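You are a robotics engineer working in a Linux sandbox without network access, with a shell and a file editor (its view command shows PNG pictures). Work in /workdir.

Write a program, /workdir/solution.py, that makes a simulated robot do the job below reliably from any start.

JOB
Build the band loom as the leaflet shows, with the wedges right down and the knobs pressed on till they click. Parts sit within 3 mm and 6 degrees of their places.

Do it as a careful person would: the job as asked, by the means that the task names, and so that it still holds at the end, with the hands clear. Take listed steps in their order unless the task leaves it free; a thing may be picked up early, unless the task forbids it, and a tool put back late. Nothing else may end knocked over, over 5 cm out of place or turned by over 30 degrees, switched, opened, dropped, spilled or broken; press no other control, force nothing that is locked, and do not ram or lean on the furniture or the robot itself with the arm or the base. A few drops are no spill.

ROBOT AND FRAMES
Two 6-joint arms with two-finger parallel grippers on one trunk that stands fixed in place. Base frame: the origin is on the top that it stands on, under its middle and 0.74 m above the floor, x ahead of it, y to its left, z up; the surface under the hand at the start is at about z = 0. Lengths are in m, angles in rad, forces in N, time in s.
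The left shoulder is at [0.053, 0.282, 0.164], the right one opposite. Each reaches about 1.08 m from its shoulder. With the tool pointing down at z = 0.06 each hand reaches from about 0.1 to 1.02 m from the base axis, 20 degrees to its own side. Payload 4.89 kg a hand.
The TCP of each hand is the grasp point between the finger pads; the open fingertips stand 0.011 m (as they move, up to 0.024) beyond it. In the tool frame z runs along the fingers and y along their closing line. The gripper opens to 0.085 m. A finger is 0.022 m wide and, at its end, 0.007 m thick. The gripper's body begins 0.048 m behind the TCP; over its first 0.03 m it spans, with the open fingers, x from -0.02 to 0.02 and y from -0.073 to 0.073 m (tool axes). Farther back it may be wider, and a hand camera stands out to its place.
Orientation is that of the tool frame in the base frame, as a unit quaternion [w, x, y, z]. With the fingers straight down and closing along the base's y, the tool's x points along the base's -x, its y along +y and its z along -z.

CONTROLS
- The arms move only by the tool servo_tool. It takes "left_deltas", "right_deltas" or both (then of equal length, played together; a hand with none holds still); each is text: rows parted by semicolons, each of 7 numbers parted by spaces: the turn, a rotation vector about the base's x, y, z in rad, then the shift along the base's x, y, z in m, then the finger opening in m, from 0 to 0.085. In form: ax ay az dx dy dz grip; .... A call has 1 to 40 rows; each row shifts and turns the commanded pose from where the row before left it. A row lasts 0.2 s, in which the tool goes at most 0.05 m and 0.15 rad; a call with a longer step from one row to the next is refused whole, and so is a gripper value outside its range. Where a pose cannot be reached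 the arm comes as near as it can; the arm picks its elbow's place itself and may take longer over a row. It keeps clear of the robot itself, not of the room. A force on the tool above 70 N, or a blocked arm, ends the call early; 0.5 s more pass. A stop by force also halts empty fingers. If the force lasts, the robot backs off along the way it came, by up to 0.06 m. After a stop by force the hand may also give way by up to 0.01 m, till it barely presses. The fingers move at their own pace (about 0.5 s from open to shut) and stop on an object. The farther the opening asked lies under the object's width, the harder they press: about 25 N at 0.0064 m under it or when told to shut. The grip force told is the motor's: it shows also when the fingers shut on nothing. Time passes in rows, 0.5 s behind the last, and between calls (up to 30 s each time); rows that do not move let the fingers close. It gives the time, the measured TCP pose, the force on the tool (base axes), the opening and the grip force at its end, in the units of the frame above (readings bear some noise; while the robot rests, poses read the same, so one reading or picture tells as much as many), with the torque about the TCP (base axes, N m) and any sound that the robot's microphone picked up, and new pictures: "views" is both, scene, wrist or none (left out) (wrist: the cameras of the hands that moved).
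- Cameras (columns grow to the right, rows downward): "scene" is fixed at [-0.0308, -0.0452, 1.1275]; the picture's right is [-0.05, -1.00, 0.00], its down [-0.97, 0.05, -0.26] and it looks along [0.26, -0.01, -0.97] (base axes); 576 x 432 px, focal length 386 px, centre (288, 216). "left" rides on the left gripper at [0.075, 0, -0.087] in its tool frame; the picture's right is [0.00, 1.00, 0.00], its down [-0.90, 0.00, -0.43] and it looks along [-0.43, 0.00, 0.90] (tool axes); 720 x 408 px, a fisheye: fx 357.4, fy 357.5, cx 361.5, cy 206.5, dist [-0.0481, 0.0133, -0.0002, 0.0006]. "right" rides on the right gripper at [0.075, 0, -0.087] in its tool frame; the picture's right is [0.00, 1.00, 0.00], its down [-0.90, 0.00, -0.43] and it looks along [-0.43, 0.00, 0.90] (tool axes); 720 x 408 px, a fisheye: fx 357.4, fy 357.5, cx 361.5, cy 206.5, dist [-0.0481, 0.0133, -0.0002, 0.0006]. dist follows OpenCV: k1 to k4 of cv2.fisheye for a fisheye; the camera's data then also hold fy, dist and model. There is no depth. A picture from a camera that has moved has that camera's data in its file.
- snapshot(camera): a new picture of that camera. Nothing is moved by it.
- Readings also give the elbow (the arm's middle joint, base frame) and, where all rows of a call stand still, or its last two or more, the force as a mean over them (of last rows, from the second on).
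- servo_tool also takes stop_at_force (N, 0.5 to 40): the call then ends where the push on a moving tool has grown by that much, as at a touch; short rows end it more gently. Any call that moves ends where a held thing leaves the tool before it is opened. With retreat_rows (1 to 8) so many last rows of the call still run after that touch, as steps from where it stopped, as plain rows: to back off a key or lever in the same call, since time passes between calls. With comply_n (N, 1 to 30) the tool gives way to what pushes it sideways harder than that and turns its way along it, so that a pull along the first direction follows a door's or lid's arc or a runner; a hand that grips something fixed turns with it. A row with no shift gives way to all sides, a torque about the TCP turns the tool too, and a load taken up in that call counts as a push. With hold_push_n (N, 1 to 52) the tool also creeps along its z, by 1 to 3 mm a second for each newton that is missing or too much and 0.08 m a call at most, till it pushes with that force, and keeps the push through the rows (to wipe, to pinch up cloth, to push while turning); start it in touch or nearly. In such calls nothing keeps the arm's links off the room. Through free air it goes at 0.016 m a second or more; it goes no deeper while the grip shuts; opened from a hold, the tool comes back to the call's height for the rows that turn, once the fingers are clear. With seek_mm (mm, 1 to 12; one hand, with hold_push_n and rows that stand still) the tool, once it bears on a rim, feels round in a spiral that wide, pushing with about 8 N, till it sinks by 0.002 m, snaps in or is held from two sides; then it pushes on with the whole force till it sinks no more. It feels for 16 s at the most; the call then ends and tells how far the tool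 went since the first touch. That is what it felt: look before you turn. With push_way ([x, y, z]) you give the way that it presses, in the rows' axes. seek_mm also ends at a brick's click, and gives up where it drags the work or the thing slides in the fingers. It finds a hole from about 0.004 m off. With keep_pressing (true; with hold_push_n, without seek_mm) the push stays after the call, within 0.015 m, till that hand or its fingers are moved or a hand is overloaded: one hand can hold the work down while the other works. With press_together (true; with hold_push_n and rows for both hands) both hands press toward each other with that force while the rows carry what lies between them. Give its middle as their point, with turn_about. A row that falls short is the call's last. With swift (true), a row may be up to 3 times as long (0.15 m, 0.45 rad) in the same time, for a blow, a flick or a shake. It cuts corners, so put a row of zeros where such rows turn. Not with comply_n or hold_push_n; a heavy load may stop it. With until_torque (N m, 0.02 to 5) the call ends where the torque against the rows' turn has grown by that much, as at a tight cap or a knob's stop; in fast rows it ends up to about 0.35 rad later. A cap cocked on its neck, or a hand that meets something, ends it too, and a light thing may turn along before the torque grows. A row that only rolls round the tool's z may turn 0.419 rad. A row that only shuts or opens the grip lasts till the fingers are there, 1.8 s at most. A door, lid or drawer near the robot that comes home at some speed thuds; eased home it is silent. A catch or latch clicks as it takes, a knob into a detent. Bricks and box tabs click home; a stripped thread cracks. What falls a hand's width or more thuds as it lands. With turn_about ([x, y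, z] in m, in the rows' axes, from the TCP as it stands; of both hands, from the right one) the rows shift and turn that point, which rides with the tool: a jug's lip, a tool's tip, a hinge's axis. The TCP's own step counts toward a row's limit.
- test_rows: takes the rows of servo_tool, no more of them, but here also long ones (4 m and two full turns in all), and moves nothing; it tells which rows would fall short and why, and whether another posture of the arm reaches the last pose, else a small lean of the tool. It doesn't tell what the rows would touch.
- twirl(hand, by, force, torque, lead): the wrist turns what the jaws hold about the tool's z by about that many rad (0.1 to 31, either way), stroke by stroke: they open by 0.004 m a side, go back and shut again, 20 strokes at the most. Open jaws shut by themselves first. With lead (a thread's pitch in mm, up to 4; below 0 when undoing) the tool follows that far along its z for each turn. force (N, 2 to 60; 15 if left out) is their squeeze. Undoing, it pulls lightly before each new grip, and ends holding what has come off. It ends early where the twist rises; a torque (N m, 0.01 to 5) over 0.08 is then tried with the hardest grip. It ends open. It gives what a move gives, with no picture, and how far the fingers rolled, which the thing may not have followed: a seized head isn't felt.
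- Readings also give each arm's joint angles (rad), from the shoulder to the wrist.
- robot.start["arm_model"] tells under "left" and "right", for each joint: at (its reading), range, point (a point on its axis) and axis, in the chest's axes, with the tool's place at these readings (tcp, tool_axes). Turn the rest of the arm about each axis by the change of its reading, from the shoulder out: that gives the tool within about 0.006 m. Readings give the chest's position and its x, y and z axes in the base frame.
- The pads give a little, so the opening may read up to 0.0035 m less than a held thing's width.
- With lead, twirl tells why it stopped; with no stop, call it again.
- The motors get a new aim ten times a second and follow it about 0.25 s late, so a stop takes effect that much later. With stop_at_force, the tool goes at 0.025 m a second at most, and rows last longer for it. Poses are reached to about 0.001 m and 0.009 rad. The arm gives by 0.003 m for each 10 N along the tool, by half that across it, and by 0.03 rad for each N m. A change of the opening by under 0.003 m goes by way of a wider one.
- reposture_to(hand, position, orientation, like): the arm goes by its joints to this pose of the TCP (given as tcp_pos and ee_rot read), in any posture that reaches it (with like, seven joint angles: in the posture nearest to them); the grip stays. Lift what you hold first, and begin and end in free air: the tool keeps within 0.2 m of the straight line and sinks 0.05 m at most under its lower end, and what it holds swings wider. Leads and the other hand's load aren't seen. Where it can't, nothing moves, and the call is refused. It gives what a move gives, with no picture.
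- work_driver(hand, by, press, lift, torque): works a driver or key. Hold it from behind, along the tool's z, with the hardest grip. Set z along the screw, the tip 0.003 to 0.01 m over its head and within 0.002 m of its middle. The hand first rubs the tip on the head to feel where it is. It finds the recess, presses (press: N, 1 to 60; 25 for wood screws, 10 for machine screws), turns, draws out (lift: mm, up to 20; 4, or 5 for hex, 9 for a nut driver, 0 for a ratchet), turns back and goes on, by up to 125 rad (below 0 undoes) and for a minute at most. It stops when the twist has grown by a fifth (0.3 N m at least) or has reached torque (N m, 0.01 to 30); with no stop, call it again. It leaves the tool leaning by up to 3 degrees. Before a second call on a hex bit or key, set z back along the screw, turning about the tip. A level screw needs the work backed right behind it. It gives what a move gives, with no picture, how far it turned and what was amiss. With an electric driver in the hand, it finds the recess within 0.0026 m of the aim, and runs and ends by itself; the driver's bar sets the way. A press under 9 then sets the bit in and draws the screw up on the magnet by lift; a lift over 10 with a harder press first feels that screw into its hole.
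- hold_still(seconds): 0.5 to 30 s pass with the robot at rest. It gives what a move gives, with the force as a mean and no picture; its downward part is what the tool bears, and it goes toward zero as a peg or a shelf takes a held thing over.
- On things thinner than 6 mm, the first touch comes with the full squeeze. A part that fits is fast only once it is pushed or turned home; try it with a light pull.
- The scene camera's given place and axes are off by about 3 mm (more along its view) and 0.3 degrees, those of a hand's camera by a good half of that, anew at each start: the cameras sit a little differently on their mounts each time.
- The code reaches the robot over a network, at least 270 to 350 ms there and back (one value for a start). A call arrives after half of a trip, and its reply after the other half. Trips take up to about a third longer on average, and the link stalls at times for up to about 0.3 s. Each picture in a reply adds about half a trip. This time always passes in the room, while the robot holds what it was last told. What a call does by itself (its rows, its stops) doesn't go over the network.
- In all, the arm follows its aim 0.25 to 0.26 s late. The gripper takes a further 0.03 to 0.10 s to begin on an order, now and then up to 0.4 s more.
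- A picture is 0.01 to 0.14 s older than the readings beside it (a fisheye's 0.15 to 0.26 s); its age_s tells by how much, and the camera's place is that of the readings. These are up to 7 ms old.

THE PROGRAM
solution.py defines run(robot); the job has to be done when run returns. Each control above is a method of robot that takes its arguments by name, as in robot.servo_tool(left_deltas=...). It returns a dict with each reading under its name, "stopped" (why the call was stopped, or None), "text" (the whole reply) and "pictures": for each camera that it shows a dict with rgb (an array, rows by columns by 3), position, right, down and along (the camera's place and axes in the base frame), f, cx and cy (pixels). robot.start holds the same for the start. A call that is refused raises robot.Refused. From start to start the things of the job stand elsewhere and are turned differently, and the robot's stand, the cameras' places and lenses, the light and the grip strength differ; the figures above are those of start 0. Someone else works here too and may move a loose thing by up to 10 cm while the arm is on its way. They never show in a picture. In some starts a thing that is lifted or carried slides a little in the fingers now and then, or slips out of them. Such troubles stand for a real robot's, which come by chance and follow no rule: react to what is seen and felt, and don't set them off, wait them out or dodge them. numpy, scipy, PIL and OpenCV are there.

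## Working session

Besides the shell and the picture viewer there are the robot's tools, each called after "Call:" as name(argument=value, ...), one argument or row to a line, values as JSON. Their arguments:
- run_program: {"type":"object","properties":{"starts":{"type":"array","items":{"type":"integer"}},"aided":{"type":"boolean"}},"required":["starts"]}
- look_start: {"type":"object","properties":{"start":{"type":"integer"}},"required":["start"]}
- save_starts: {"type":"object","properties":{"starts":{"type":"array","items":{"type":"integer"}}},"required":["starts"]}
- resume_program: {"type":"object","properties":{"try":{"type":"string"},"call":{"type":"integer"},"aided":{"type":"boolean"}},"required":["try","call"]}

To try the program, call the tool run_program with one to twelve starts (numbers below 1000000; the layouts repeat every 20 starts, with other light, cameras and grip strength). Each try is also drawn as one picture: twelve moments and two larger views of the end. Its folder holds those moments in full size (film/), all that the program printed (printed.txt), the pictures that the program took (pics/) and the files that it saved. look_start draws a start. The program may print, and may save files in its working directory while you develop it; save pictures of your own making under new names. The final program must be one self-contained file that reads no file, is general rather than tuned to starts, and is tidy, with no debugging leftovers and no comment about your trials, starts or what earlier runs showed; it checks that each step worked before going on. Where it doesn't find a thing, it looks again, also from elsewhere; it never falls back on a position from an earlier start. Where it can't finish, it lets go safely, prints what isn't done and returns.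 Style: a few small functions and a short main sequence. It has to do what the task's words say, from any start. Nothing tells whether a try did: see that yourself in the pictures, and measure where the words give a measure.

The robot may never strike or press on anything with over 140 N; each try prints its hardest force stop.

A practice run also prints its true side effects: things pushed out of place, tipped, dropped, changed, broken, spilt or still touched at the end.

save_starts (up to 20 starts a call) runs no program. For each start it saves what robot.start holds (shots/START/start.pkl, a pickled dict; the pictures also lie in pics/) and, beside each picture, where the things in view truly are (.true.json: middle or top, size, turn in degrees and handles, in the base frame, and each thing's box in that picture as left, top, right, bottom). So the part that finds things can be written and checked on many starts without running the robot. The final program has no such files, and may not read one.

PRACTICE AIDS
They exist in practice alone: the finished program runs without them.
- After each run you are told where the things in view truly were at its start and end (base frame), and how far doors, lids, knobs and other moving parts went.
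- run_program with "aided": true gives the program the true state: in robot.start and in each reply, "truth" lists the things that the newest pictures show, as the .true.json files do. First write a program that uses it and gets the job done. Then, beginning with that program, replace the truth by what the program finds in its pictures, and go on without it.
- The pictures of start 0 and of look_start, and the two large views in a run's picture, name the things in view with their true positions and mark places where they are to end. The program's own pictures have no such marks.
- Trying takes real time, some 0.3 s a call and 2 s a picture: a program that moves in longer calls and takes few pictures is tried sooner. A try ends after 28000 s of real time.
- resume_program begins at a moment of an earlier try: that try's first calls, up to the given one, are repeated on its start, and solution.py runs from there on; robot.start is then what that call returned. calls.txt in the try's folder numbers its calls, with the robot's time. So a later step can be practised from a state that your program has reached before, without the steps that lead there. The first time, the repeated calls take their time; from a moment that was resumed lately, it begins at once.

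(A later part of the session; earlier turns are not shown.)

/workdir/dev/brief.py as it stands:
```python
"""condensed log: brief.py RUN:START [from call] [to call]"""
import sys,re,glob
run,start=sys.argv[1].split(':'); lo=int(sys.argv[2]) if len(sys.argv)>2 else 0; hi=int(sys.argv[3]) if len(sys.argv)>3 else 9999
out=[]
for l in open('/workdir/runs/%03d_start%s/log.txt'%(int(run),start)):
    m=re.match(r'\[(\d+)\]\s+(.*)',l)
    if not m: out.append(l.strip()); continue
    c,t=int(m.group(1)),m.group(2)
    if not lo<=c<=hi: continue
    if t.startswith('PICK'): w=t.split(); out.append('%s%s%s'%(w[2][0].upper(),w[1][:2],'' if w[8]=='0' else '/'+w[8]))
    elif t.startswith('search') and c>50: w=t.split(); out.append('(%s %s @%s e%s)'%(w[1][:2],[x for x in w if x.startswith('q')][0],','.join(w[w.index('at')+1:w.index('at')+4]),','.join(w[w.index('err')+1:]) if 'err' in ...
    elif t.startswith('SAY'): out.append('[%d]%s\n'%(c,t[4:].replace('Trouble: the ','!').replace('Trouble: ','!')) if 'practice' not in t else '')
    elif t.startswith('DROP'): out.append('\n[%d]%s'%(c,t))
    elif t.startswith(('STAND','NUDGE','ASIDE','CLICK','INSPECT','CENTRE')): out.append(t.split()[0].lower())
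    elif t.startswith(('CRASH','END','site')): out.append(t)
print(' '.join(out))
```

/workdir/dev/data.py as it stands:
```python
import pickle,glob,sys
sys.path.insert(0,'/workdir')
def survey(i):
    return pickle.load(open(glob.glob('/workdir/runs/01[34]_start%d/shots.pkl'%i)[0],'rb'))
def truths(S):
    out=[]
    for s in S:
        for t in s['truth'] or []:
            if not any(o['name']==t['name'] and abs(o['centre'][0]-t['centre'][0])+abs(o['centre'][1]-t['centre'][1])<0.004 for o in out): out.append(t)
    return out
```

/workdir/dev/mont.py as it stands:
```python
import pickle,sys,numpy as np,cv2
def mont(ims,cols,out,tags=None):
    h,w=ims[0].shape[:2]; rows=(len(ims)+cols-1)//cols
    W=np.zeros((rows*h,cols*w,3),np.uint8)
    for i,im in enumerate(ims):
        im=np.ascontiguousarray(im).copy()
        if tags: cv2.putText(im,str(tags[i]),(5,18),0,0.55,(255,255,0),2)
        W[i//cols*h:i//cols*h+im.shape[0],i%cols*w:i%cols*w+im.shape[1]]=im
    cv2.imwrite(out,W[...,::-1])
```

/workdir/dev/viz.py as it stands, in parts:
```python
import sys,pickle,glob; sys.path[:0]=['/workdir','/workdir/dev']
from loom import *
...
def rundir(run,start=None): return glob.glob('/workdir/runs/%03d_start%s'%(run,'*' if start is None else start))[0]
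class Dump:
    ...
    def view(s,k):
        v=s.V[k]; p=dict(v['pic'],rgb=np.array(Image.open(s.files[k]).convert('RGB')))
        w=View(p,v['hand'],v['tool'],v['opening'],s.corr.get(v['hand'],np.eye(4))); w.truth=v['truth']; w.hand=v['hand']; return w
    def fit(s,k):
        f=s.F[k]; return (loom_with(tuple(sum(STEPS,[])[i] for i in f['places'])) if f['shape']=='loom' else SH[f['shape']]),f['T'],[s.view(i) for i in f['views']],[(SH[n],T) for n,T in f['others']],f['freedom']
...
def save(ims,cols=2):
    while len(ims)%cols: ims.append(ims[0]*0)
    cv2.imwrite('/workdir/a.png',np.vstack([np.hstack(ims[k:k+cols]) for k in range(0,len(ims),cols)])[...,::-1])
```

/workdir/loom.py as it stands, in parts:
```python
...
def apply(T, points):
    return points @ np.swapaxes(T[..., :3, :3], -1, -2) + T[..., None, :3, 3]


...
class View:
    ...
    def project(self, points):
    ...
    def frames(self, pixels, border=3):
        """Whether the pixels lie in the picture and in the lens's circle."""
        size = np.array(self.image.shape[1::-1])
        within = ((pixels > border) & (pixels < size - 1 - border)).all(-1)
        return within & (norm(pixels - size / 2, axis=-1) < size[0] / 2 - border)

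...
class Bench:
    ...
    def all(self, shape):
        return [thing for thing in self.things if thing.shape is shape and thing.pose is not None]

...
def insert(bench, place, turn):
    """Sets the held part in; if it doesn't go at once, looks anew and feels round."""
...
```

Call:
run_program(
  starts=[156,140,141,142,145,146,147,149,151],
  aided=true,
)

```text
start 156: the program ran to its end; ended at 1307 s after 428 calls; force stops 0; side effects: none; picture: runs/030_start156/film.png
truly, at the start (base frame, m): loom base middle [0.264, -0.014, 0.016], turned 176.0 degrees; loom side middle [0.287, 0.119, 0.033], turned -100.0 degrees; loom side middle [0.293, -0.182, 0.033], turned -101.0 degrees; loom wedge middle [0.298, 0.246, 0.045], turned -108.0 degrees; loom wedge middle [0.346, 0.23, 0.045], turned -108.0 degrees; loom wedge middle [0.393, 0.215, 0.045], turned -108.0 degrees; loom wedge middle [0.441, 0.2, 0.045], turned -108.0 degrees; heddle middle [0.391, 0.289, 0.05], turned -18.0 degrees; loom beam middle [0.243, -0.271, 0.02], turned -90.0 degrees; loom beam middle [0.244, -0.326, 0.02], turned -90.0 degrees; stick shuttle middle [0.252, -0.379, 0.023], turned 0.0 degrees; beam knob middle [0.411, 0.004, 0.008], turned 172.0 degrees; beam knob middle [0.425, -0.073, 0.008], turned 102.0 degrees; loom leaflet middle [0.565, -0.06, 0.133], turned -90.0 degrees; wedge holder middle [0.381, 0.258, 0.014], turned -108.0 degrees; yarn peg middle [0.38, 0.43, 0.058], turned -90.0 degrees
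truly, at the end (base frame, m): loom base middle [0.259, -0.019, 0.016], turned 176.0 degrees; loom side middle [0.332, -0.024, 0.033], turned 175.0 degrees; loom side middle [0.186, -0.013, 0.033], turned 176.0 degrees; loom wedge middle [0.177, 0.021, 0.049], turned 176.0 degrees; loom wedge middle [0.34, -0.059, 0.049], turned -5.0 degrees; loom wedge middle [0.172, -0.046, 0.049], turned 176.0 degrees; loom wedge middle [0.346, 0.009, 0.049], turned 175.0 degrees; heddle middle [0.259, -0.019, 0.082], turned -4.0 degrees; loom beam middle [0.244, -0.11, 0.052], turned -94.0 degrees; loom beam middle [0.257, 0.074, 0.052], turned -94.0 degrees; stick shuttle middle [0.266, 0.043, 0.061], turned 176.0 degrees; beam knob middle [0.173, 0.08, 0.052], turned 86.0 degrees; beam knob middle [0.159, -0.104, 0.052], turned -94.0 degrees; yarn peg middle [0.38, 0.43, 0.058], turned -90.0 degrees; yarn peg middle [0.32, 0.43, 0.058], turned -90.0 degrees; axle post middle [0.38, 0.49, 0.059], turned -90.0 degrees
The loom is built.

start 140: the program ran to its end; ended at 995 s after 342 calls; force stops 0; side effects: none; picture: runs/030_start140/film.png
truly, at the start (base frame, m): loom base middle [0.29, -0.06, 0.016], turned -102.0 degrees; loom side middle [0.296, 0.104, 0.033], turned -99.0 degrees; loom side middle [0.335, -0.229, 0.033], turned -88.0 degrees; loom wedge middle [0.159, 0.182, 0.045], turned -83.0 degrees; loom wedge middle [0.208, 0.188, 0.045], turned -83.0 degrees; loom wedge middle [0.258, 0.194, 0.045], turned -83.0 degrees; loom wedge middle [0.308, 0.2, 0.045], turned -83.0 degrees; heddle middle [0.225, 0.26, 0.05], turned 7.0 degrees; loom beam middle [0.318, -0.287, 0.02], turned -89.0 degrees; loom beam middle [0.319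, -0.342, 0.02], turned -89.0 degrees; stick shuttle middle [0.269, -0.504, 0.014], turned 4.0 degrees; beam knob middle [0.441, 0.007, 0.008], turned -9.0 degrees; beam knob middle [0.463, -0.137, 0.008], turned -81.0 degrees; yarn peg middle [0.43, 0.38, 0.058], turned -90.0 degrees; yarn peg middle [0.37, 0.38, 0.058], turned -90.0 degrees; loom leaflet middle [0.599, -0.07, 0.133], turned -90.0 degrees
truly, at the end (base frame, m): loom base middle [0.276, -0.018, 0.016], turned -101.0 degrees; loom side middle [0.289, 0.054, 0.033], turned -101.0 degrees; loom side middle [0.262, -0.089, 0.033], turned -100.0 degrees; loom wedge middle [0.295, -0.107, 0.049], turned -101.0 degrees; loom wedge middle [0.228, -0.094, 0.049], turned -100.0 degrees; loom wedge middle [0.326, 0.059, 0.049], turned -101.0 degrees; loom wedge middle [0.258, 0.071, 0.049], turned -101.0 degrees; heddle middle [0.276, -0.017, 0.082], turned 79.0 degrees; loom beam middle [0.365, -0.043, 0.052], turned -11.0 degrees; loom beam middle [0.184, -0.009, 0.052], turned -11.0 degrees; stick shuttle middle [0.215, -0.006, 0.061], turned 79.0 degrees; beam knob middle [0.168, -0.092, 0.052], turned -11.0 degrees; beam knob middle [0.349, -0.126, 0.052], turned 169.0 degrees; yarn peg middle [0.43, 0.38, 0.058], turned -90.0 degrees; yarn peg middle [0.37, 0.38, 0.058], turned -90.0 degrees; yarn peg middle [0.31, 0.38, 0.058], turned -90.0 degrees
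The loom is built.

start 141: the program ran to its end; ended at 774 s after 269 calls; force stops 0; side effects: none; picture: runs/030_start141/film.png
truly, at the start (base frame, m): loom base middle [0.301, 0.046, 0.016], turned -95.0 degrees; loom side middle [0.283, 0.209, 0.033], turned -82.0 degrees; loom side middle [0.338, -0.13, 0.033], turned -90.0 degrees; loom wedge middle [0.283, 0.289, 0.045], turned -72.0 degrees; loom wedge middle [0.331, 0.305, 0.045], turned -72.0 degrees; loom wedge middle [0.378, 0.32, 0.045], turned -72.0 degrees; loom wedge middle [0.426, 0.336, 0.045], turned -72.0 degrees; heddle middle [0.333, 0.379, 0.05], turned 18.0 degrees; loom beam middle [0.378, -0.217, 0.02], turned -109.0 degrees; loom beam middle [0.359, -0.269, 0.02], turned -109.0 degrees; stick shuttle middle [0.35, -0.322, 0.023], turned -19.0 degrees; beam knob middle [0.427, 0.048, 0.008], turned 115.0 degrees; beam knob middle [0.45, -0.024, 0.008], turned -94.0 degrees; yarn peg middle [0.43, 0.48, 0.058], turned -90.0 degrees; loom leaflet middle [0.605, 0.065, 0.133], turned -89.0 degrees; axle post middle [0.43, 0.54, 0.059], turned -90.0 degrees
truly, at the end (base frame, m): loom base middle [0.28, 0.024, 0.016], turned -94.0 degrees; loom side middle [0.285, 0.097, 0.033], turned -94.0 degrees; loom side middle [0.275, -0.049, 0.033], turned -93.0 degrees; loom wedge middle [0.241, -0.058, 0.049], turned -93.0 degrees; loom wedge middle [0.252, 0.11, 0.049], turned -94.0 degrees; loom wedge middle [0.32, 0.106, 0.049], turned -94.0 degrees; loom wedge middle [0.309, -0.062, 0.049], turned -93.0 degrees; heddle middle [0.28, 0.024, 0.082], turned 87.0 degrees; loom beam middle [0.371, 0.009, 0.052], turned -3.0 degrees; loom beam middle [0.188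, 0.023, 0.052], turned -3.0 degrees; stick shuttle middle [0.218, 0.028, 0.061], turned -93.0 degrees; beam knob middle [0.366, -0.075, 0.052], turned 176.0 degrees; beam knob middle [0.183, -0.061, 0.052], turned 177.0 degrees; yarn peg middle [0.43, 0.48, 0.058], turned -90.0 degrees; yarn peg middle [0.37, 0.48, 0.058], turned -90.0 degrees; yarn peg middle [0.31, 0.48, 0.058], turned -90.0 degrees
The loom is built.

start 142: the program ran to its end; ended at 1007 s after 373 calls; force stops 0; side effects: none; picture: runs/030_start142/film.png
truly, at the start (base frame, m): loom base middle [0.241, -0.025, 0.016], turned -172.0 degrees; loom side middle [0.252, 0.135, 0.033], turned -87.0 degrees; loom side middle [0.225, -0.163, 0.033], turned -97.0 degrees; loom wedge middle [0.223, 0.242, 0.045], turned -105.0 degrees; loom wedge middle [0.271, 0.23, 0.045], turned -105.0 degrees; loom wedge middle [0.32, 0.217, 0.045], turned -105.0 degrees; loom wedge middle [0.368, 0.205, 0.045], turned -105.0 degrees; heddle middle [0.313, 0.291, 0.05], turned -15.0 degrees; loom beam middle [0.346, -0.245, 0.02], turned -90.0 degrees; loom beam middle [0.347, -0.3, 0.02], turned -90.0 degrees; stick shuttle middle [0.339, -0.45, 0.014], turned 19.0 degrees; beam knob middle [0.433, 0.076, 0.008], turned -81.0 degrees; beam knob middle [0.425, -0.127, 0.008], turned 177.0 degrees; loom leaflet middle [0.604, -0.045, 0.133], turned -86.0 degrees; beam holder middle [0.355, -0.297, 0.013], turned -90.0 degrees; yarn peg middle [0.43, 0.43, 0.058], turned -90.0 degrees
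truly, at the end (base frame, m): loom base middle [0.339, 0.03, 0.016], turned -166.0 degrees; loom side middle [0.41, 0.047, 0.033], turned -166.0 degrees; loom side middle [0.268, 0.014, 0.033], turned -166.0 degrees; loom wedge middle [0.429, 0.017, 0.049], turned -166.0 degrees; loom wedge middle [0.265, -0.022, 0.049], turned -167.0 degrees; loom wedge middle [0.249, 0.044, 0.049], turned -166.0 degrees; loom wedge middle [0.412, 0.083, 0.049], turned -166.0 degrees; heddle middle [0.339, 0.031, 0.082], turned 13.0 degrees; loom beam middle [0.352, -0.062, 0.052], turned -77.0 degrees; loom beam middle [0.309, 0.117, 0.052], turned -77.0 degrees; stick shuttle middle [0.323, 0.09, 0.061], turned 14.0 degrees; beam knob middle [0.227, 0.098, 0.052], turned 103.0 degrees; beam knob middle [0.269, -0.081, 0.052], turned 103.0 degrees; yarn peg middle [0.43, 0.43, 0.058], turned -90.0 degrees; yarn peg middle [0.37, 0.43, 0.058], turned -90.0 degrees; yarn peg middle [0.31, 0.43, 0.058], turned -90.0 degrees
The loom is built.

start 145: the program ran to its end; ended at 810 s after 283 calls; force stops 0; side effects: none; picture: runs/030_start145/film.png
truly, at the start (base frame, m): loom base middle [0.183, -0.042, 0.016], turned 7.0 degrees; loom side middle [0.246, 0.103, 0.033], turned 89.0 degrees; loom side middle [0.394, -0.17, 0.033], turned -86.0 degrees; loom wedge middle [0.23, 0.21, 0.045], turned -68.0 degrees; loom wedge middle [0.276, 0.229, 0.045], turned -68.0 degrees; loom wedge middle [0.323, 0.247, 0.045], turned -68.0 degrees; loom wedge middle [0.369, 0.265, 0.045], turned -68.0 degrees; heddle middle [0.274, 0.303, 0.05], turned 22.0 degrees; loom beam middle [0.288, -0.246, 0.02], turned -86.0 degrees; loom beam middle [0.291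, -0.301, 0.02], turned -86.0 degrees; stick shuttle middle [0.477, -0.364, 0.014], turned 29.0 degrees; beam knob middle [0.428, 0.076, 0.008], turned -74.0 degrees; beam knob middle [0.464, -0.098, 0.008], turned -106.0 degrees; loom leaflet middle [0.613, 0.096, 0.133], turned -91.0 degrees; yarn peg middle [0.43, 0.43, 0.058], turned -90.0 degrees; yarn peg middle [0.37, 0.43, 0.058], turned -90.0 degrees
truly, at the end (base frame, m): loom base middle [0.348, -0.06, 0.016], turned 10.0 degrees; loom side middle [0.277, -0.073, 0.033], turned 10.0 degrees; loom side middle [0.42, -0.047, 0.033], turned 9.0 degrees; loom wedge middle [0.272, -0.109, 0.049], turned 10.0 degrees; loom wedge middle [0.26, -0.042, 0.049], turned 10.0 degrees; loom wedge middle [0.437, -0.08, 0.049], turned 10.0 degrees; loom wedge middle [0.425, -0.012, 0.049], turned 10.0 degrees; heddle middle [0.274, 0.303, 0.05], turned 21.0 degrees; loom beam middle [0.34, 0.031, 0.052], turned 100.0 degrees; loom beam middle [0.355, -0.153, 0.052], turned -80.0 degrees; stick shuttle middle [0.477, -0.364, 0.014], turned 29.0 degrees; beam knob middle [0.435, 0.078, 0.008], turned -69.0 degrees; beam knob middle [0.473, -0.138, 0.008], turned -3.0 degrees; yarn peg middle [0.43, 0.43, 0.058], turned -90.0 degrees; yarn peg middle [0.37, 0.43, 0.058], turned -90.0 degrees; yarn peg middle [0.31, 0.43, 0.058], turned -90.0 degrees
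Not done: knob not in place, heddle not in place, shuttle no

start 146: the program ran to its end; ended at 760 s after 276 calls; force stops 0; side effects: none; picture: runs/030_start146/film.png
truly, at the start (base frame, m): loom base middle [0.303, -0.051, 0.016], turned -105.0 degrees; loom side middle [0.161, -0.054, 0.033], turned -9.0 degrees; loom side middle [0.321, -0.227, 0.033], turned -92.0 degrees; loom wedge middle [0.14, 0.206, 0.045], turned -110.0 degrees; loom wedge middle [0.187, 0.189, 0.045], turned -110.0 degrees; loom wedge middle [0.234, 0.172, 0.045], turned -110.0 degrees; loom wedge middle [0.281, 0.156, 0.045], turned -110.0 degrees; heddle middle [0.234, 0.247, 0.05], turned -20.0 degrees; loom beam middle [0.334, -0.29, 0.02], turned -91.0 degrees; loom beam middle [0.333, -0.345, 0.02], turned -91.0 degrees; stick shuttle middle [0.471, -0.453, 0.014], turned -2.0 degrees; beam knob middle [0.442, -0.088, 0.008], turned 158.0 degrees; beam knob middle [0.452, -0.155, 0.008], turned 19.0 degrees; loom leaflet middle [0.599, -0.07, 0.133], turned -90.0 degrees; beam holder middle [0.342, -0.342, 0.013], turned -91.0 degrees; yarn peg middle [0.43, 0.38, 0.058], turned -90.0 degrees
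truly, at the end (base frame, m): loom base middle [0.311, -0.039, 0.016], turned -100.0 degrees; loom side middle [0.324, 0.033, 0.033], turned 79.0 degrees; loom side middle [0.298, -0.111, 0.033], turned -100.0 degrees; loom wedge middle [0.33, -0.128, 0.049], turned -100.0 degrees; loom wedge middle [0.263, -0.116, 0.049], turned -100.0 degrees; loom wedge middle [0.359, 0.038, 0.049], turned -101.0 degrees; loom wedge middle [0.292, 0.05, 0.049], turned -101.0 degrees; heddle middle [0.311, -0.039, 0.082], turned -101.0 degrees; loom beam middle [0.4, -0.063, 0.052], turned -11.0 degrees; loom beam middle [0.219, -0.028, 0.052], turned -10.0 degrees; stick shuttle middle [0.25, -0.029, 0.061], turned 80.0 degrees; beam knob middle [0.384, -0.146, 0.052], turned 169.0 degrees; beam knob middle [0.204, -0.112, 0.052], turned 170.0 degrees; yarn peg middle [0.43, 0.38, 0.058], turned -90.0 degrees; yarn peg middle [0.37, 0.38, 0.058], turned -90.0 degrees; yarn peg middle [0.31, 0.38, 0.058], turned -90.0 degrees
The loom is built.

start 147: the program ran to its end; ended at 945 s after 341 calls; force stops 0; side effects: none; picture: runs/030_start147/film.png
truly, at the start (base frame, m): loom base middle [0.306, 0.079, 0.016], turned -95.0 degrees; loom side middle [0.152, 0.271, 0.033], turned 173.0 degrees; loom side middle [0.195, -0.097, 0.033], turned -107.0 degrees; loom wedge middle [0.291, 0.258, 0.045], turned -81.0 degrees; loom wedge middle [0.341, 0.266, 0.045], turned -81.0 degrees; loom wedge middle [0.39, 0.274, 0.045], turned -81.0 degrees; loom wedge middle [0.439, 0.282, 0.045], turned -81.0 degrees; heddle middle [0.354, 0.339, 0.05], turned 9.0 degrees; loom beam middle [0.26, -0.193, 0.02], turned -99.0 degrees; loom beam middle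 [0.251, -0.248, 0.02], turned -99.0 degrees; stick shuttle middle [0.205, -0.373, 0.014], turned -14.0 degrees; beam knob middle [0.432, 0.12, 0.008], turned 24.0 degrees; beam knob middle [0.394, -0.069, 0.008], turned 73.0 degrees; yarn peg middle [0.43, 0.48, 0.058], turned -90.0 degrees; axle post middle [0.43, 0.54, 0.059], turned -90.0 degrees; yarn peg middle [0.37, 0.48, 0.058], turned -90.0 degrees
truly, at the end (base frame, m): loom base middle [0.268, 0.066, 0.016], turned -106.0 degrees; loom side middle [0.289, 0.136, 0.033], turned -107.0 degrees; loom side middle [0.248, -0.004, 0.033], turned -106.0 degrees; loom wedge middle [0.26, 0.157, 0.049], turned -107.0 degrees; loom wedge middle [0.324, 0.138, 0.049], turned -106.0 degrees; loom wedge middle [0.277, -0.024, 0.049], turned 74.0 degrees; loom wedge middle [0.212, -0.005, 0.049], turned -106.0 degrees; heddle middle [0.269, 0.066, 0.082], turned 74.0 degrees; loom beam middle [0.355, 0.033, 0.052], turned -16.0 degrees; loom beam middle [0.179, 0.085, 0.052], turned -16.0 degrees; stick shuttle middle [0.21, 0.084, 0.061], turned 74.0 degrees; beam knob middle [0.155, 0.004, 0.052], turned 164.0 degrees; beam knob middle [0.331, -0.049, 0.052], turned 164.0 degrees; yarn peg middle [0.43, 0.48, 0.058], turned -90.0 degrees; yarn peg middle [0.37, 0.48, 0.058], turned -90.0 degrees; yarn peg middle [0.31, 0.48, 0.058], turned -90.0 degrees
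The loom is built.

start 149: the program ran to its end; ended at 1006 s after 354 calls; force stops 0; side effects: none; picture: runs/030_start149/film.png
truly, at the start (base frame, m): loom base middle [0.249, -0.072, 0.016], turned 66.0 degrees; loom side middle [0.332, 0.091, 0.033], turned -88.0 degrees; loom side middle [0.325, -0.225, 0.033], turned -90.0 degrees; loom wedge middle [0.157, 0.145, 0.045], turned -80.0 degrees; loom wedge middle [0.206, 0.154, 0.045], turned -80.0 degrees; loom wedge middle [0.256, 0.162, 0.045], turned -80.0 degrees; loom wedge middle [0.305, 0.171, 0.045], turned -80.0 degrees; heddle middle [0.219, 0.227, 0.05], turned 10.0 degrees; loom beam middle [0.303, -0.277, 0.02], turned -92.0 degrees; loom beam middle [0.301, -0.332, 0.02], turned -92.0 degrees; stick shuttle middle [0.404, -0.474, 0.014], turned -152.0 degrees; beam knob middle [0.396, -0.056, 0.008], turned -98.0 degrees; beam knob middle [0.401, -0.148, 0.008], turned -94.0 degrees; loom leaflet middle [0.579, 0.018, 0.133], turned -87.0 degrees; beam holder middle [0.31, -0.329, 0.013], turned -92.0 degrees; yarn peg middle [0.43, 0.38, 0.058], turned -90.0 degrees
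truly, at the end (base frame, m): loom base middle [0.237, -0.045, 0.016], turned 89.0 degrees; loom side middle [0.238, 0.028, 0.033], turned -92.0 degrees; loom side middle [0.235, -0.118, 0.033], turned -91.0 degrees; loom wedge middle [0.201, -0.128, 0.049], turned -91.0 degrees; loom wedge middle [0.269, -0.13, 0.049], turned -91.0 degrees; loom wedge middle [0.274, 0.039, 0.049], turned -91.0 degrees; loom wedge middle [0.206, 0.041, 0.049], turned -91.0 degrees; heddle middle [0.236, -0.043, 0.082], turned 89.0 degrees; loom beam middle [0.329, -0.04, 0.052], turned 179.0 degrees; loom beam middle [0.144, -0.034, 0.052], turned 179.0 degrees; stick shuttle middle [0.298, -0.046, 0.061], turned -91.0 degrees; beam knob middle [0.146, 0.051, 0.052], turned 179.0 degrees; beam knob middle [0.33, 0.045, 0.052], turned 179.0 degrees; yarn peg middle [0.43, 0.38, 0.058], turned -90.0 degrees; yarn peg middle [0.37, 0.38, 0.058], turned -90.0 degrees; yarn peg middle [0.31, 0.38, 0.058], turned -90.0 degrees
The loom is built.

start 151: the program ran to its end; ended at 836 s after 287 calls; force stops 0; side effects: none; picture: runs/030_start151/film.png
truly, at the start (base frame, m): loom base middle [0.24, -0.022, 0.016], turned 158.0 degrees; loom side middle [0.268, 0.142, 0.033], turned -88.0 degrees; loom side middle [0.207, -0.164, 0.033], turned -91.0 degrees; loom wedge middle [0.217, 0.199, 0.045], turned -72.0 degrees; loom wedge middle [0.265, 0.214, 0.045], turned -72.0 degrees; loom wedge middle [0.312, 0.23, 0.045], turned -72.0 degrees; loom wedge middle [0.36, 0.245, 0.045], turned -72.0 degrees; heddle middle [0.267, 0.289, 0.05], turned 18.0 degrees; loom beam middle [0.296, -0.26, 0.02], turned -100.0 degrees; loom beam middle [0.286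, -0.314, 0.02], turned -100.0 degrees; stick shuttle middle [0.285, -0.368, 0.023], turned -10.0 degrees; beam knob middle [0.408, 0.016, 0.008], turned 84.0 degrees; beam knob middle [0.4, -0.079, 0.008], turned -3.0 degrees; loom leaflet middle [0.553, 0.011, 0.133], turned -88.0 degrees; yarn peg middle [0.38, 0.43, 0.058], turned -90.0 degrees; wedge holder middle [0.277, 0.258, 0.014], turned -72.0 degrees
truly, at the end (base frame, m): loom base middle [0.264, -0.009, 0.016], turned 175.0 degrees; loom side middle [0.191, -0.003, 0.033], turned -4.0 degrees; loom side middle [0.337, -0.016, 0.033], turned -5.0 degrees; loom wedge middle [0.345, -0.051, 0.049], turned -5.0 degrees; loom wedge middle [0.177, -0.036, 0.049], turned -5.0 degrees; loom wedge middle [0.183, 0.032, 0.049], turned -4.0 degrees; loom wedge middle [0.351, 0.017, 0.049], turned -5.0 degrees; heddle middle [0.263, -0.009, 0.082], turned -5.0 degrees; loom beam middle [0.248, -0.1, 0.052], turned -95.0 degrees; loom beam middle [0.265, 0.083, 0.052], turned -95.0 degrees; stick shuttle middle [0.269, 0.053, 0.061], turned -5.0 degrees; beam knob middle [0.163, -0.093, 0.052], turned 85.0 degrees; beam knob middle [0.181, 0.09, 0.052], turned -95.0 degrees; yarn peg middle [0.38, 0.43, 0.058], turned -90.0 degrees; yarn peg middle [0.32, 0.43, 0.058], turned -90.0 degrees; yarn peg middle [0.26, 0.43, 0.058], turned -90.0 degrees
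The loom is built.
```

```bash
cd /workdir; for s in 145 156 140 141 142 146 147 149 151; do echo "== $s"; python dev/brief.py 30:$s; done; cat dev/t_rel.py | head -30
```

```text
== 145
site 80 -17 -3 Rba Rsi Rsi Lwe Lwe Lwe Lwe Rbe/20 Rbe/20 Rkn/45 click [192]!knob did not click.
 click [207]!knob did not click.
 click [222]!knob did not click.
 (lo q0.57 @301,-65,0 e0,-1,0) click [237]!knob did not click.
 click [252]!knob did not click.
 (lo q0.57 @326,-63,0 e?) click [267]!knob did not click.
 click [282]!knob did not click.
 [283]Not done: knob not in place, heddle not in place, shuttle not in place, knob not clicked.
 END t=809 cpu=175
== 156
site 0 0 0 aside Rkn/44 aside Lkn Lsi Rsi Lwe Lwe [112]!wedge slipped out of the hand.
 (we q0.62 @300,64,3 e-0,-1,-0) aside nudge (we q0.67 @309,82,3 e-1,-0,0) aside stand Rwe/19 Lwe/42 Lwe [179]!wedge slipped out of the hand.
 (we q0.68 @299,121,3 e-1,-1,0) aside stand Lwe Rwe/42 [243]!wedge does not go in.
 (we q0.63 @367,-211,8 e-1,-1,-0) Rwe/43 Lwe Lbe Lbe Rkn click Lkn/45 click Lhe Rsh/20 inspect centre Rkn centre Lsh inspect centre Lkn inspect [428]The loom is built.
 END t=1306 cpu=236
== 140
site -11 36 0 Rba Rsi [83]!loom is not where it was.
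 (si q0.61 @334,-232,0 e-1,-1,-0) site 2 -10 5 aside Lsi Lba [107]!base is not where it was.
 (lo q0.64 @282,-10,0 e-0,-0,0) site 0 0 0 Lsi Rsi Lwe Lwe Lwe Lwe Rbe/20 Rbe/19 Rkn/45 click aside Lkn/44 Lkn click Lhe Rsh/20 inspect centre Rkn centre Rkn centre Rsh inspect [342]The loom is built.
 END t=994 cpu=249
== 141
site -19 -25 2 Lba Lsi Rsi Lwe Lwe Lwe Lwe Rbe Rbe Rkn/44 click aside Rkn Rkn/44 [204]!knob does not sit in its place.
 (kn q0.61 @185,-61,52 e1,2,-0) click Lhe Rsh inspect centre Lsh inspect [269]The loom is built.
 END t=773 cpu=177
== 142
site 25 36 0 Rba aside Rkn/45 Lsi Rsi [121]!loom is not where it was.
 (lo q0.62 @323,22,0 e0,2,0) (si q0.65 @232,-161,0 e0,1,0) Rsi Lwe Lwe Lwe Lwe/19 Rbe Rbe Rkn [248]!knob does not sit in its place.
 (kn q0.61 @220,-77,8 e0,2,0) Lkn/45 click aside Rkn/44 Rkn click Lhe Rsh inspect centre Rkn inspect [373]The loom is built.
 END t=1006 cpu=206
== 146
site 7 13 4 Lba aside Lkn/45 Rsi Rsi Lwe Lwe Lwe Lwe Rbe Rbe/20 Rkn click aside Rkn/45 Rkn click Lhe Rsh inspect centre Rkn inspect [276]The loom is built.
 END t=760 cpu=176
== 147
site -44 -9 -11 Rba Rsi Lsi/20 Lwe Lwe [100]!wedge slipped out of the hand.
 (we q0.62 @358,221,4 e1,0,0) aside stand Lwe/1 Rwe/42 Lwe Lwe Lbe Lbe Lkn/44 click aside Lkn aside Rkn/45 Rkn click Lhe aside Rsh/39 Rsh inspect centre Rkn centre Rkn centre Lsh centre Lhe inspect [341]The loom is built.
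 END t=944 cpu=190
== 149
site -9 27 22 Lba Lsi [72]!loom is not where it was.
 (si q0.57 @331,91,0 e-1,0,0) site 0 0 0 Lsi [104]!loom is not where it was.
 (si q0.61 @331,92,0 e-1,1,0) site 0 0 0 Lsi Rsi Lwe Lwe Lwe Lwe Rbe/20 Rbe/20 Rkn/45 click aside Rkn/45 Lkn click Lhe Rsh inspect centre Lkn centre Lkn centre Rsh inspect [354]The loom is built.
 END t=1005 cpu=268
== 151
site 26 10 18 Rba aside Rkn/45 aside Rkn/44 Rsi Lsi Lwe Lwe Lwe Lwe Rbe/19 Rbe/20 Rkn click Rkn click Lhe aside Rsh/20 Rsh inspect centre Rkn centre Lsh inspect [287]The loom is built.
 END t=836 cpu=182
"""true places of the parts in the loom's frame, from the last views of runs"""
from viz import *
from collections import defaultdict
A=defaultdict(list)
for d in sorted(sum([glob.glob('/workdir/runs/%03d_*'%int(r)) for r in sys.argv[1:]],[])):
    if not os.path.exists(d+'/dump.pkl'): continue
    D=Dump(d); V=[v for v in D.V[-3:] if v['truth']]
    if not V: continue
    tt=max((v['truth'] for v in V),key=len); b=[t for t in tt if t['name']=='loom base']
    W=np.array([t['centre'] for t in tt if t['name']=='loom wedge' and t['centre'][2]>0.047])
    F=[f for f in D.F if f['shape']=='loom']
    if not b or len(W)<4: continue
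    T=pose(*b[0]['centre'][:2],0,heading(F[-1]['result'][0])); out=[]
    for t in tt:
        p=apply(inv(T),np.array([t['centre']]))[0]*1000
        if abs(p[:2]).max()<110 and t['name']!='loom base': A[t['name'],np.sign(round(p[0]/20)),np.sign(round(p[1]/20))].append(p)
for k in sorted(A): print(k,len(A[k]),np.round(np.mean(A[k],0),1),np.round(np.std(A[k],0),1))
```

```bash
cd /workdir; sed -n '/^\[16[5-9]\]/,/^\[209\]/p' runs/030_start145/log.txt | cut -c1-150; tail -5 runs/030_start145/printed.txt
```

```text
[165]   insert 0 92 52
[166]     fit#47 loom_f loom v48 q0.58 n610 d -0.4 -0.9 0.0 / 0.0 0.0 -0.0 err 1 -2 0
[166]     fit#48 notch side v48 q0.59 n34 d 0.1 0.1 -0.0 / 0.0 0.0 -0.0 err 0 -2 -0
[166]     fit#49 notch side v48 q0.61 n236 d -0.0 0.0 0.0 / 0.0 0.0 -0.0 err 1 -2 -0
[167]     bring 2.2 1.0 1.0 0.2 0.3 0.2
[168]       ! stopped in row 15 (right hand): the force on the tool change []
[168]     push 29 left 3.6 f -1.0 -0.2 2.5
[169]     grip 36 -> 36.6
[171]     fit#50 mount loom v49 q0.60 n706 d 0.2 -0.8 0.0 / 0.0 0.0 -0.0 err 1 -2 0
[171]     fit#51 sits beam v49 q0.59 n180 d 0.2 0.2 -0.6 / -0.0 -0.2 -0.2 err -1 -2 -1
[171]   seat beam True 0.2 0.2 -0.6 / 0.3
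[171] PICK knob right at 466 -99 8 lean 45 cost 5.8 t=486 cpu=133
[173]     fit#52 take knob v50 q0.55 n119 d 0.0 -0.6 -0.9 / 0.0 0.0 0.0 err 1 -0 0
[175]     push 40 left 0.6 f -0.6 0.0 -0.1
[176]     grip 0 -> 40.0
[177]   insert 93 -92 52
[178]     fit#53 hand knob v51 q0.33 n89 d -0.7 0.3 1.3 / 0.1 -0.6 0.0 err 0 -0 1
[178]     fit#54 loom_f loom v51 q0.52 n741 d -0.9 1.3 -0.0 / 0.0 0.0 -0.1 err -0 -1 0
[178]     fit#55 notch side v51 q0.55 n27 d -0.3 0.0 0.0 / 0.0 0.0 0.0 err -1 -1 -0
[178]     fit#56 notch side v51 q0.56 n314 d -0.4 -0.0 0.0 / 0.0 0.0 -0.0 err 0 -1 -0
[179]     bring 1.0 -0.5 -1.5 -0.2 0.2 0.0
[180]     push 9 left -0.2 f 0.8 0.0 -0.4
[181]     fit#57 catche loom v52 q0.54 n776 d 4.8 -0.1 0.0 / 0.0 0.0 0.1 err 0 -1 0
[181]     catches True
[182]     push 11 left 0.1 f -0.3 -0.7 0.3
[183]     grip 51 -> 50.8
[185]     fit#58 mount loom v53 q0.58 n969 d 0.0 -0.1 0.0 / 0.0 0.0 -0.0 err 0 -1 0
[185]     fit#59 sits knob v53 q0.31 n86 d -4.1 -0.3 0.3 / 0.0 0.1 -0.0 err -37 -2 44
[185]   seat knob True -4.1 -0.3 0.3 / 0.1
[185] CLICK
[187]     push 50 left 0.7 f -0.5 -0.1 -0.2
[188]     grip 0 -> 13.9
[190]     grip 58 -> 58.0
[192]     fit#60 click_ loom v54 q0.53 n611 d 12.2 -0.3 0.0 / 0.0 0.0 0.6 err 0 -1 0
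[192] SAY Trouble: the knob did not click.
[200]     fit#61 locate loom v56,55,58,57 q0.52 n3151 d 0.1 -0.3 0.0 / 0.0 0.0 -0.1 err 0 -1 0
[200]     fit#62 locate beam cradle v58,57,56,55 q0.67 n806 d 0.8 3.2 0.0 / 0.0 0.0 0.0 err 1 -4 -0
[200] CLICK
[202]     push 50 left 0.4 f 0.0 0.7 -0.3
[203]     grip 0 -> 13.7
[205]     grip 58 -> 57.8
[207]     fit#63 click_ loom v59 q0.50 n617 d 10.8 -1.5 0.0 / 0.0 0.0 1.7 err 0 -1 0
[207] SAY Trouble: the knob did not click.
[215]     fit#64 locate loom v60,61,62,63 q0.48 n3138 d 0.5 -0.3 0.0 / 0.0 0.0 -0.2 err 1 -1 0
[215]     fit#65 locate beam cradle v61,63,62,60 q0.67 n920 d 0.0 0.0 -0.0 / 0.0 0.0 0.0 err 1 -4 -1
[215] CLICK
[217]     push 50 left 0.4 f -0.5 0.4 1.2
[218]     grip 0 -> 13.9
[220]     grip 58 -> 57.5
[222]     fit#66 click_ loom v64 q0.24 n721 d -2.7 -0.0 0.0 / 0.0 0.0 1.1 err -15 -2 0
[222] SAY Trouble: the knob did not click.
[230]     fit#67 locate loom v66,65,68,67 q0.24 n2979 d -1.3 -0.4 -0.0 / 0.0 0.0 0.7 err -13 -3 0
[230]     fit#68 locate beam cradle v66,68,67,65 q0.62 n922 d -0.1 0.2 0.0 / 0.0 0.0 0.1 err 1 -4 -1
[230]   search loom q0.57 n2928 at 301 -65 0 err 0 -1 0
[230] CLICK
[232]     push 50 left 0.4 f 1.1 -0.4 -0.6
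[233]     grip 0 -> 14.1
[235]     grip 58 -> 58.3
[237]     fit#69 click_ loom v69 q0.45 n617 d 11.6 -0.5 0.0 / 0.0 0.0 1.0 err 1 -1 0
[237] SAY Trouble: the knob did not click.
[245]     fit#70 locate loom v70,71,72,73 q0.56 n3063 d 0.1 -0.2 0.0 / 0.0 0.0 -0.2 err 1 -1 0
[245]     fit#71 locate beam cradle v71,73,72,70 q0.63 n799 d 0.0 -0.3 -0.0 / 0.0 0.0 -0.1 err 1 -4 -1
[245] CLICK
[247]     push 50 left -0.2 f -0.1 -0.1 0.5
[248]     grip 0 -> 13.8
[250]     grip 58 -> 58.0
[252]     fit#72 click_ loom v74 q0.22 n726 d -2.1 -0.3 0.0 / 0.0 0.0 0.7 
[252] SAY Trouble: the knob did not click.
[260]     fit#73 locate loom v76,75,77,78 q0.23 n2997 d -1.3 -0.5 0.0 / 0.0 0.0 0.4 
[260]     fit#74 locate beam cradle v76,78,77,75 q0.59 n870 d 0.0 -0.0 0.0 / 0.0 0.0 0.0 
[260]   search loom q0.57 n2951 at 326 -63 0 
[260] CLICK
[262]     push 50 left 0.8 f -0.5 0.8 0.2
[263]     grip 0 -> 13.8
[265]     grip 58 -> 58.7
[267]     fit#75 click_ loom v79 q0.41 n619 d 11.2 -0.7 0.0 / 0.0 0.0 1.7 err 0 -1 0
[267] SAY Trouble: the knob did not click.
[275]     fit#76 locate loom v80,81,82,83 q0.47 n3176 d 0.2 -0.3 0.0 / 0.0 0.0 -0.2 err 0 -2 0
[275] CLICK
[277]     push 50 left 0.8 f 0.3 0.3 0.3
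[278]     grip 0 -> 13.8
[280]     grip 58 -> 58.2
[282]     fit#77 click_ loom v84 q0.23 n720 d -3.4 -0.9 0.0 / 0.0 0.0 1.0 err -14 -4 0
[282] SAY Trouble: the knob did not click.
[283] SAY Not done: knob not in place, heddle not in place, shuttle not in place, knob not clicked.
[283] END t=809 cpu=175
Not done: knob not in place, heddle not in place, shuttle no
```

View /workdir/runs/030_start145/film.png

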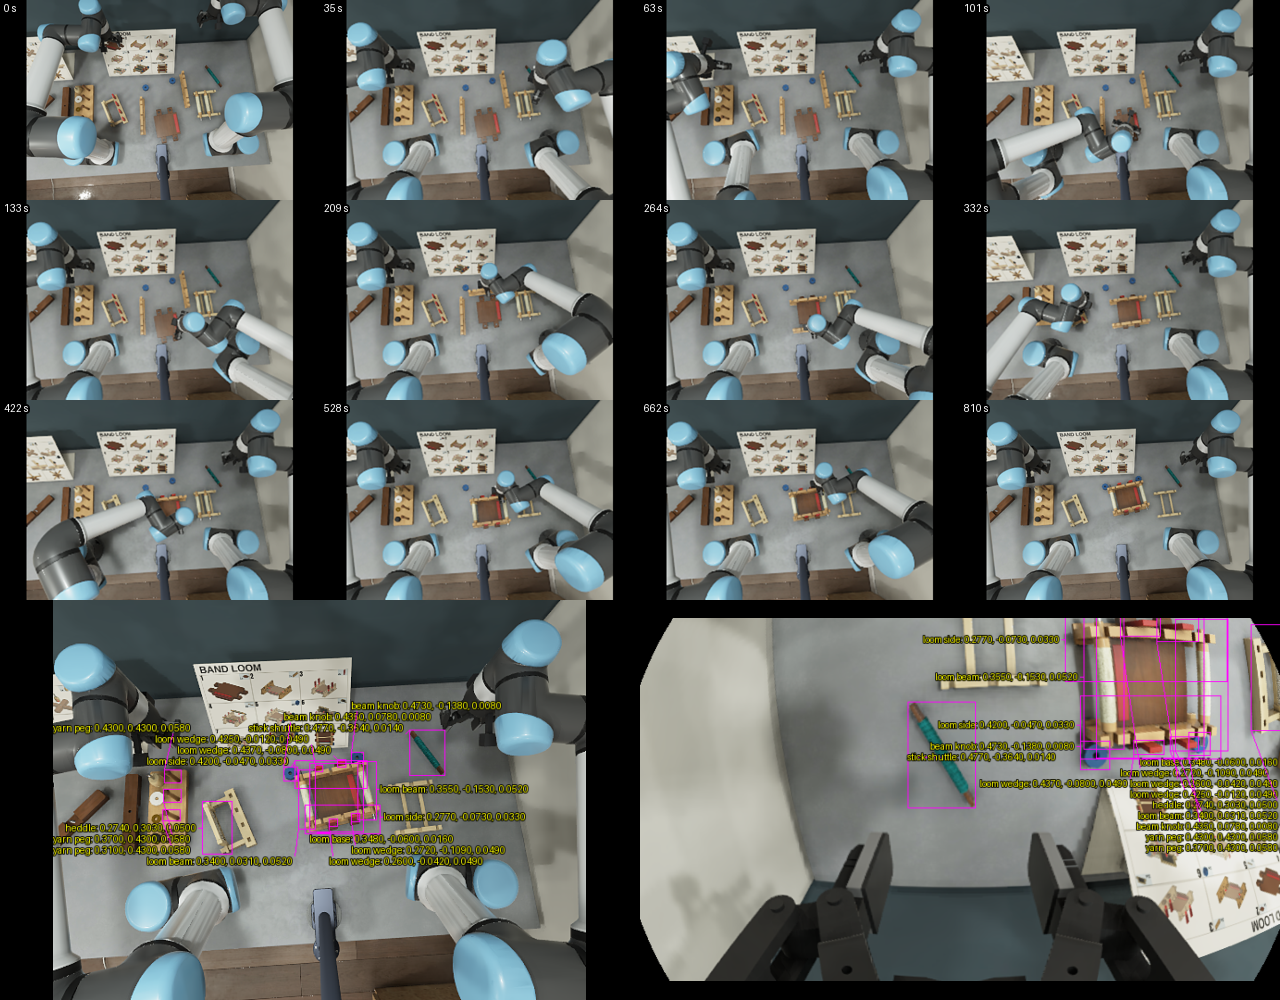

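```bash
cd /workdir; grep -n "beam" runs/030_start145/log.txt | head -24 | cut -c1-150; grep -h "search beam q\|sits beam\|take beam" runs/030_*/log.txt | awk '{ if ($2=="search") printf "S%s ", $4; else printf "%s%s ", substr($3,1,1), $6 }'
```

```text
18:[42]   search beam q0.61 n582 at 301 -302 20 err 17 -1 1
19:[42]   search beam q0.57 n521 at 297 -247 20 err 1 -2 1
20:[42]   search beam cradle q0.68 n962 at 300 -300 0 err 1 -3 -0
135:[145] PICK beam right at 301 -302 20 lean 20 cost 3.4 t=423 cpu=127
136:[148]     fit#40 take beam v44 q0.65 n134 d 0.0 0.3 0.0 / 0.0 0.0 0.0 err 17 -0 1
148:[158]     fit#45 sits beam v46 q0.70 n152 d -0.2 -1.1 -0.6 / -0.0 0.2 -0.1 err 17 -1 -1
149:[158]   seat beam True -0.2 -1.1 -0.6 / 0.3
150:[158] PICK beam right at 297 -247 20 lean 20 cost 5.0 t=455 cpu=130
151:[160]     fit#46 take beam v47 q0.63 n155 d -0.5 1.0 0.0 / 0.0 0.0 -0.2 err 1 -2 1
163:[171]     fit#51 sits beam v49 q0.59 n180 d 0.2 0.2 -0.6 / -0.0 -0.2 -0.2 err -1 -2 -1
164:[171]   seat beam True 0.2 0.2 -0.6 / 0.3
190:[200]     fit#62 locate beam cradle v58,57,56,55 q0.67 n806 d 0.8 3.2 0.0 / 0.0 0.0 0.0 err 1 -4 -0
198:[215]     fit#65 locate beam cradle v61,63,62,60 q0.67 n920 d 0.0 0.0 -0.0 / 0.0 0.0 0.0 err 1 -4 -1
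206:[230]     fit#68 locate beam cradle v66,68,67,65 q0.62 n922 d -0.1 0.2 0.0 / 0.0 0.0 0.1 err 1 -4 -1
215:[245]     fit#71 locate beam cradle v71,73,72,70 q0.63 n799 d 0.0 -0.3 -0.0 / 0.0 0.0 -0.1 err 1 -4 -1
223:[260]     fit#74 locate beam cradle v76,78,77,75 q0.59 n870 d 0.0 -0.0 0.0 / 0.0 0.0 0.0 
Sq0.57 Sq0.50 tq0.56 sq0.67 tq0.53 sq0.65 sq0.48 sq0.48 sq0.49 sq0.59 Sq0.53 Sq0.50 tq0.47 sq0.50 tq0.50 sq0.49 sq0.44 sq0.53 sq0.44 sq0.49 Sq0.57 Sq0.54 tq0.49 sq0.62 tq0.51 sq0.57 sq0.51 sq0.55 sq0.54 sq0.62 Sq0.61 Sq0.57 tq0.65 sq0.70 tq0.63 sq0.59 Sq0.58 Sq0.52 tq0.51 sq0.60 tq0.58 sq0.68 sq0.55 sq0.55 sq0.54 sq0.45 Sq0.58 Sq0.57 tq0.40 sq0.52 tq0.41 sq0.56 sq0.57 sq0.51 sq0.46 sq0.44 Sq0.53 Sq0.47 tq0.59 sq0.67 tq0.59 sq0.60 sq0.56 sq0.60 sq0.49 sq0.52 Sq0.62 Sq0.52 tq0.56 sq0.73 tq0.59 sq0.55 sq0.48 sq0.60 sq0.61 sq0.64 Sq0.60 Sq0.58 tq0.48 sq0.55 tq0.48 sq0.52 sq0.46 sq0.52 sq0.52 sq0.53 sq0.53 sq0.52 
```

```bash
cd /workdir; cat > /tmp/v1.py <<'E'
import sys; sys.path.insert(0,'/workdir/dev')
from viz import *
D=Dump(rundir(30,145)); sh,T,V,O,fr=D.fit(40)
ims=[]
for k in list(range(0,20))+[44,45,46]:
    v=D.view(k)
    if k==45: T=D.F[45]['result'][0]
    px=v.project(apply(T,np.array([[-0.09,0,0],[0.09,0,0]])))
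    if v.frames(px,5).any() and (k>40 or v.frames(px,5).all()):
        row=[]
        for p in px:
            im=cv2.getRectSubPix(v.picture['rgb'],(64,48),tuple(map(float,p))); im=cv2.resize(im,None,fx=4,fy=4,interpolation=cv2.INTER_CUBIC); cv2.putText(im,str(k),(2,14),0,0.5,(255,255,0)); row.append(im)
        ims.append(np.hstack(row))
save(ims,2)
E
rm -f a.png; python /tmp/v1.py
```

```text
(no output)
```

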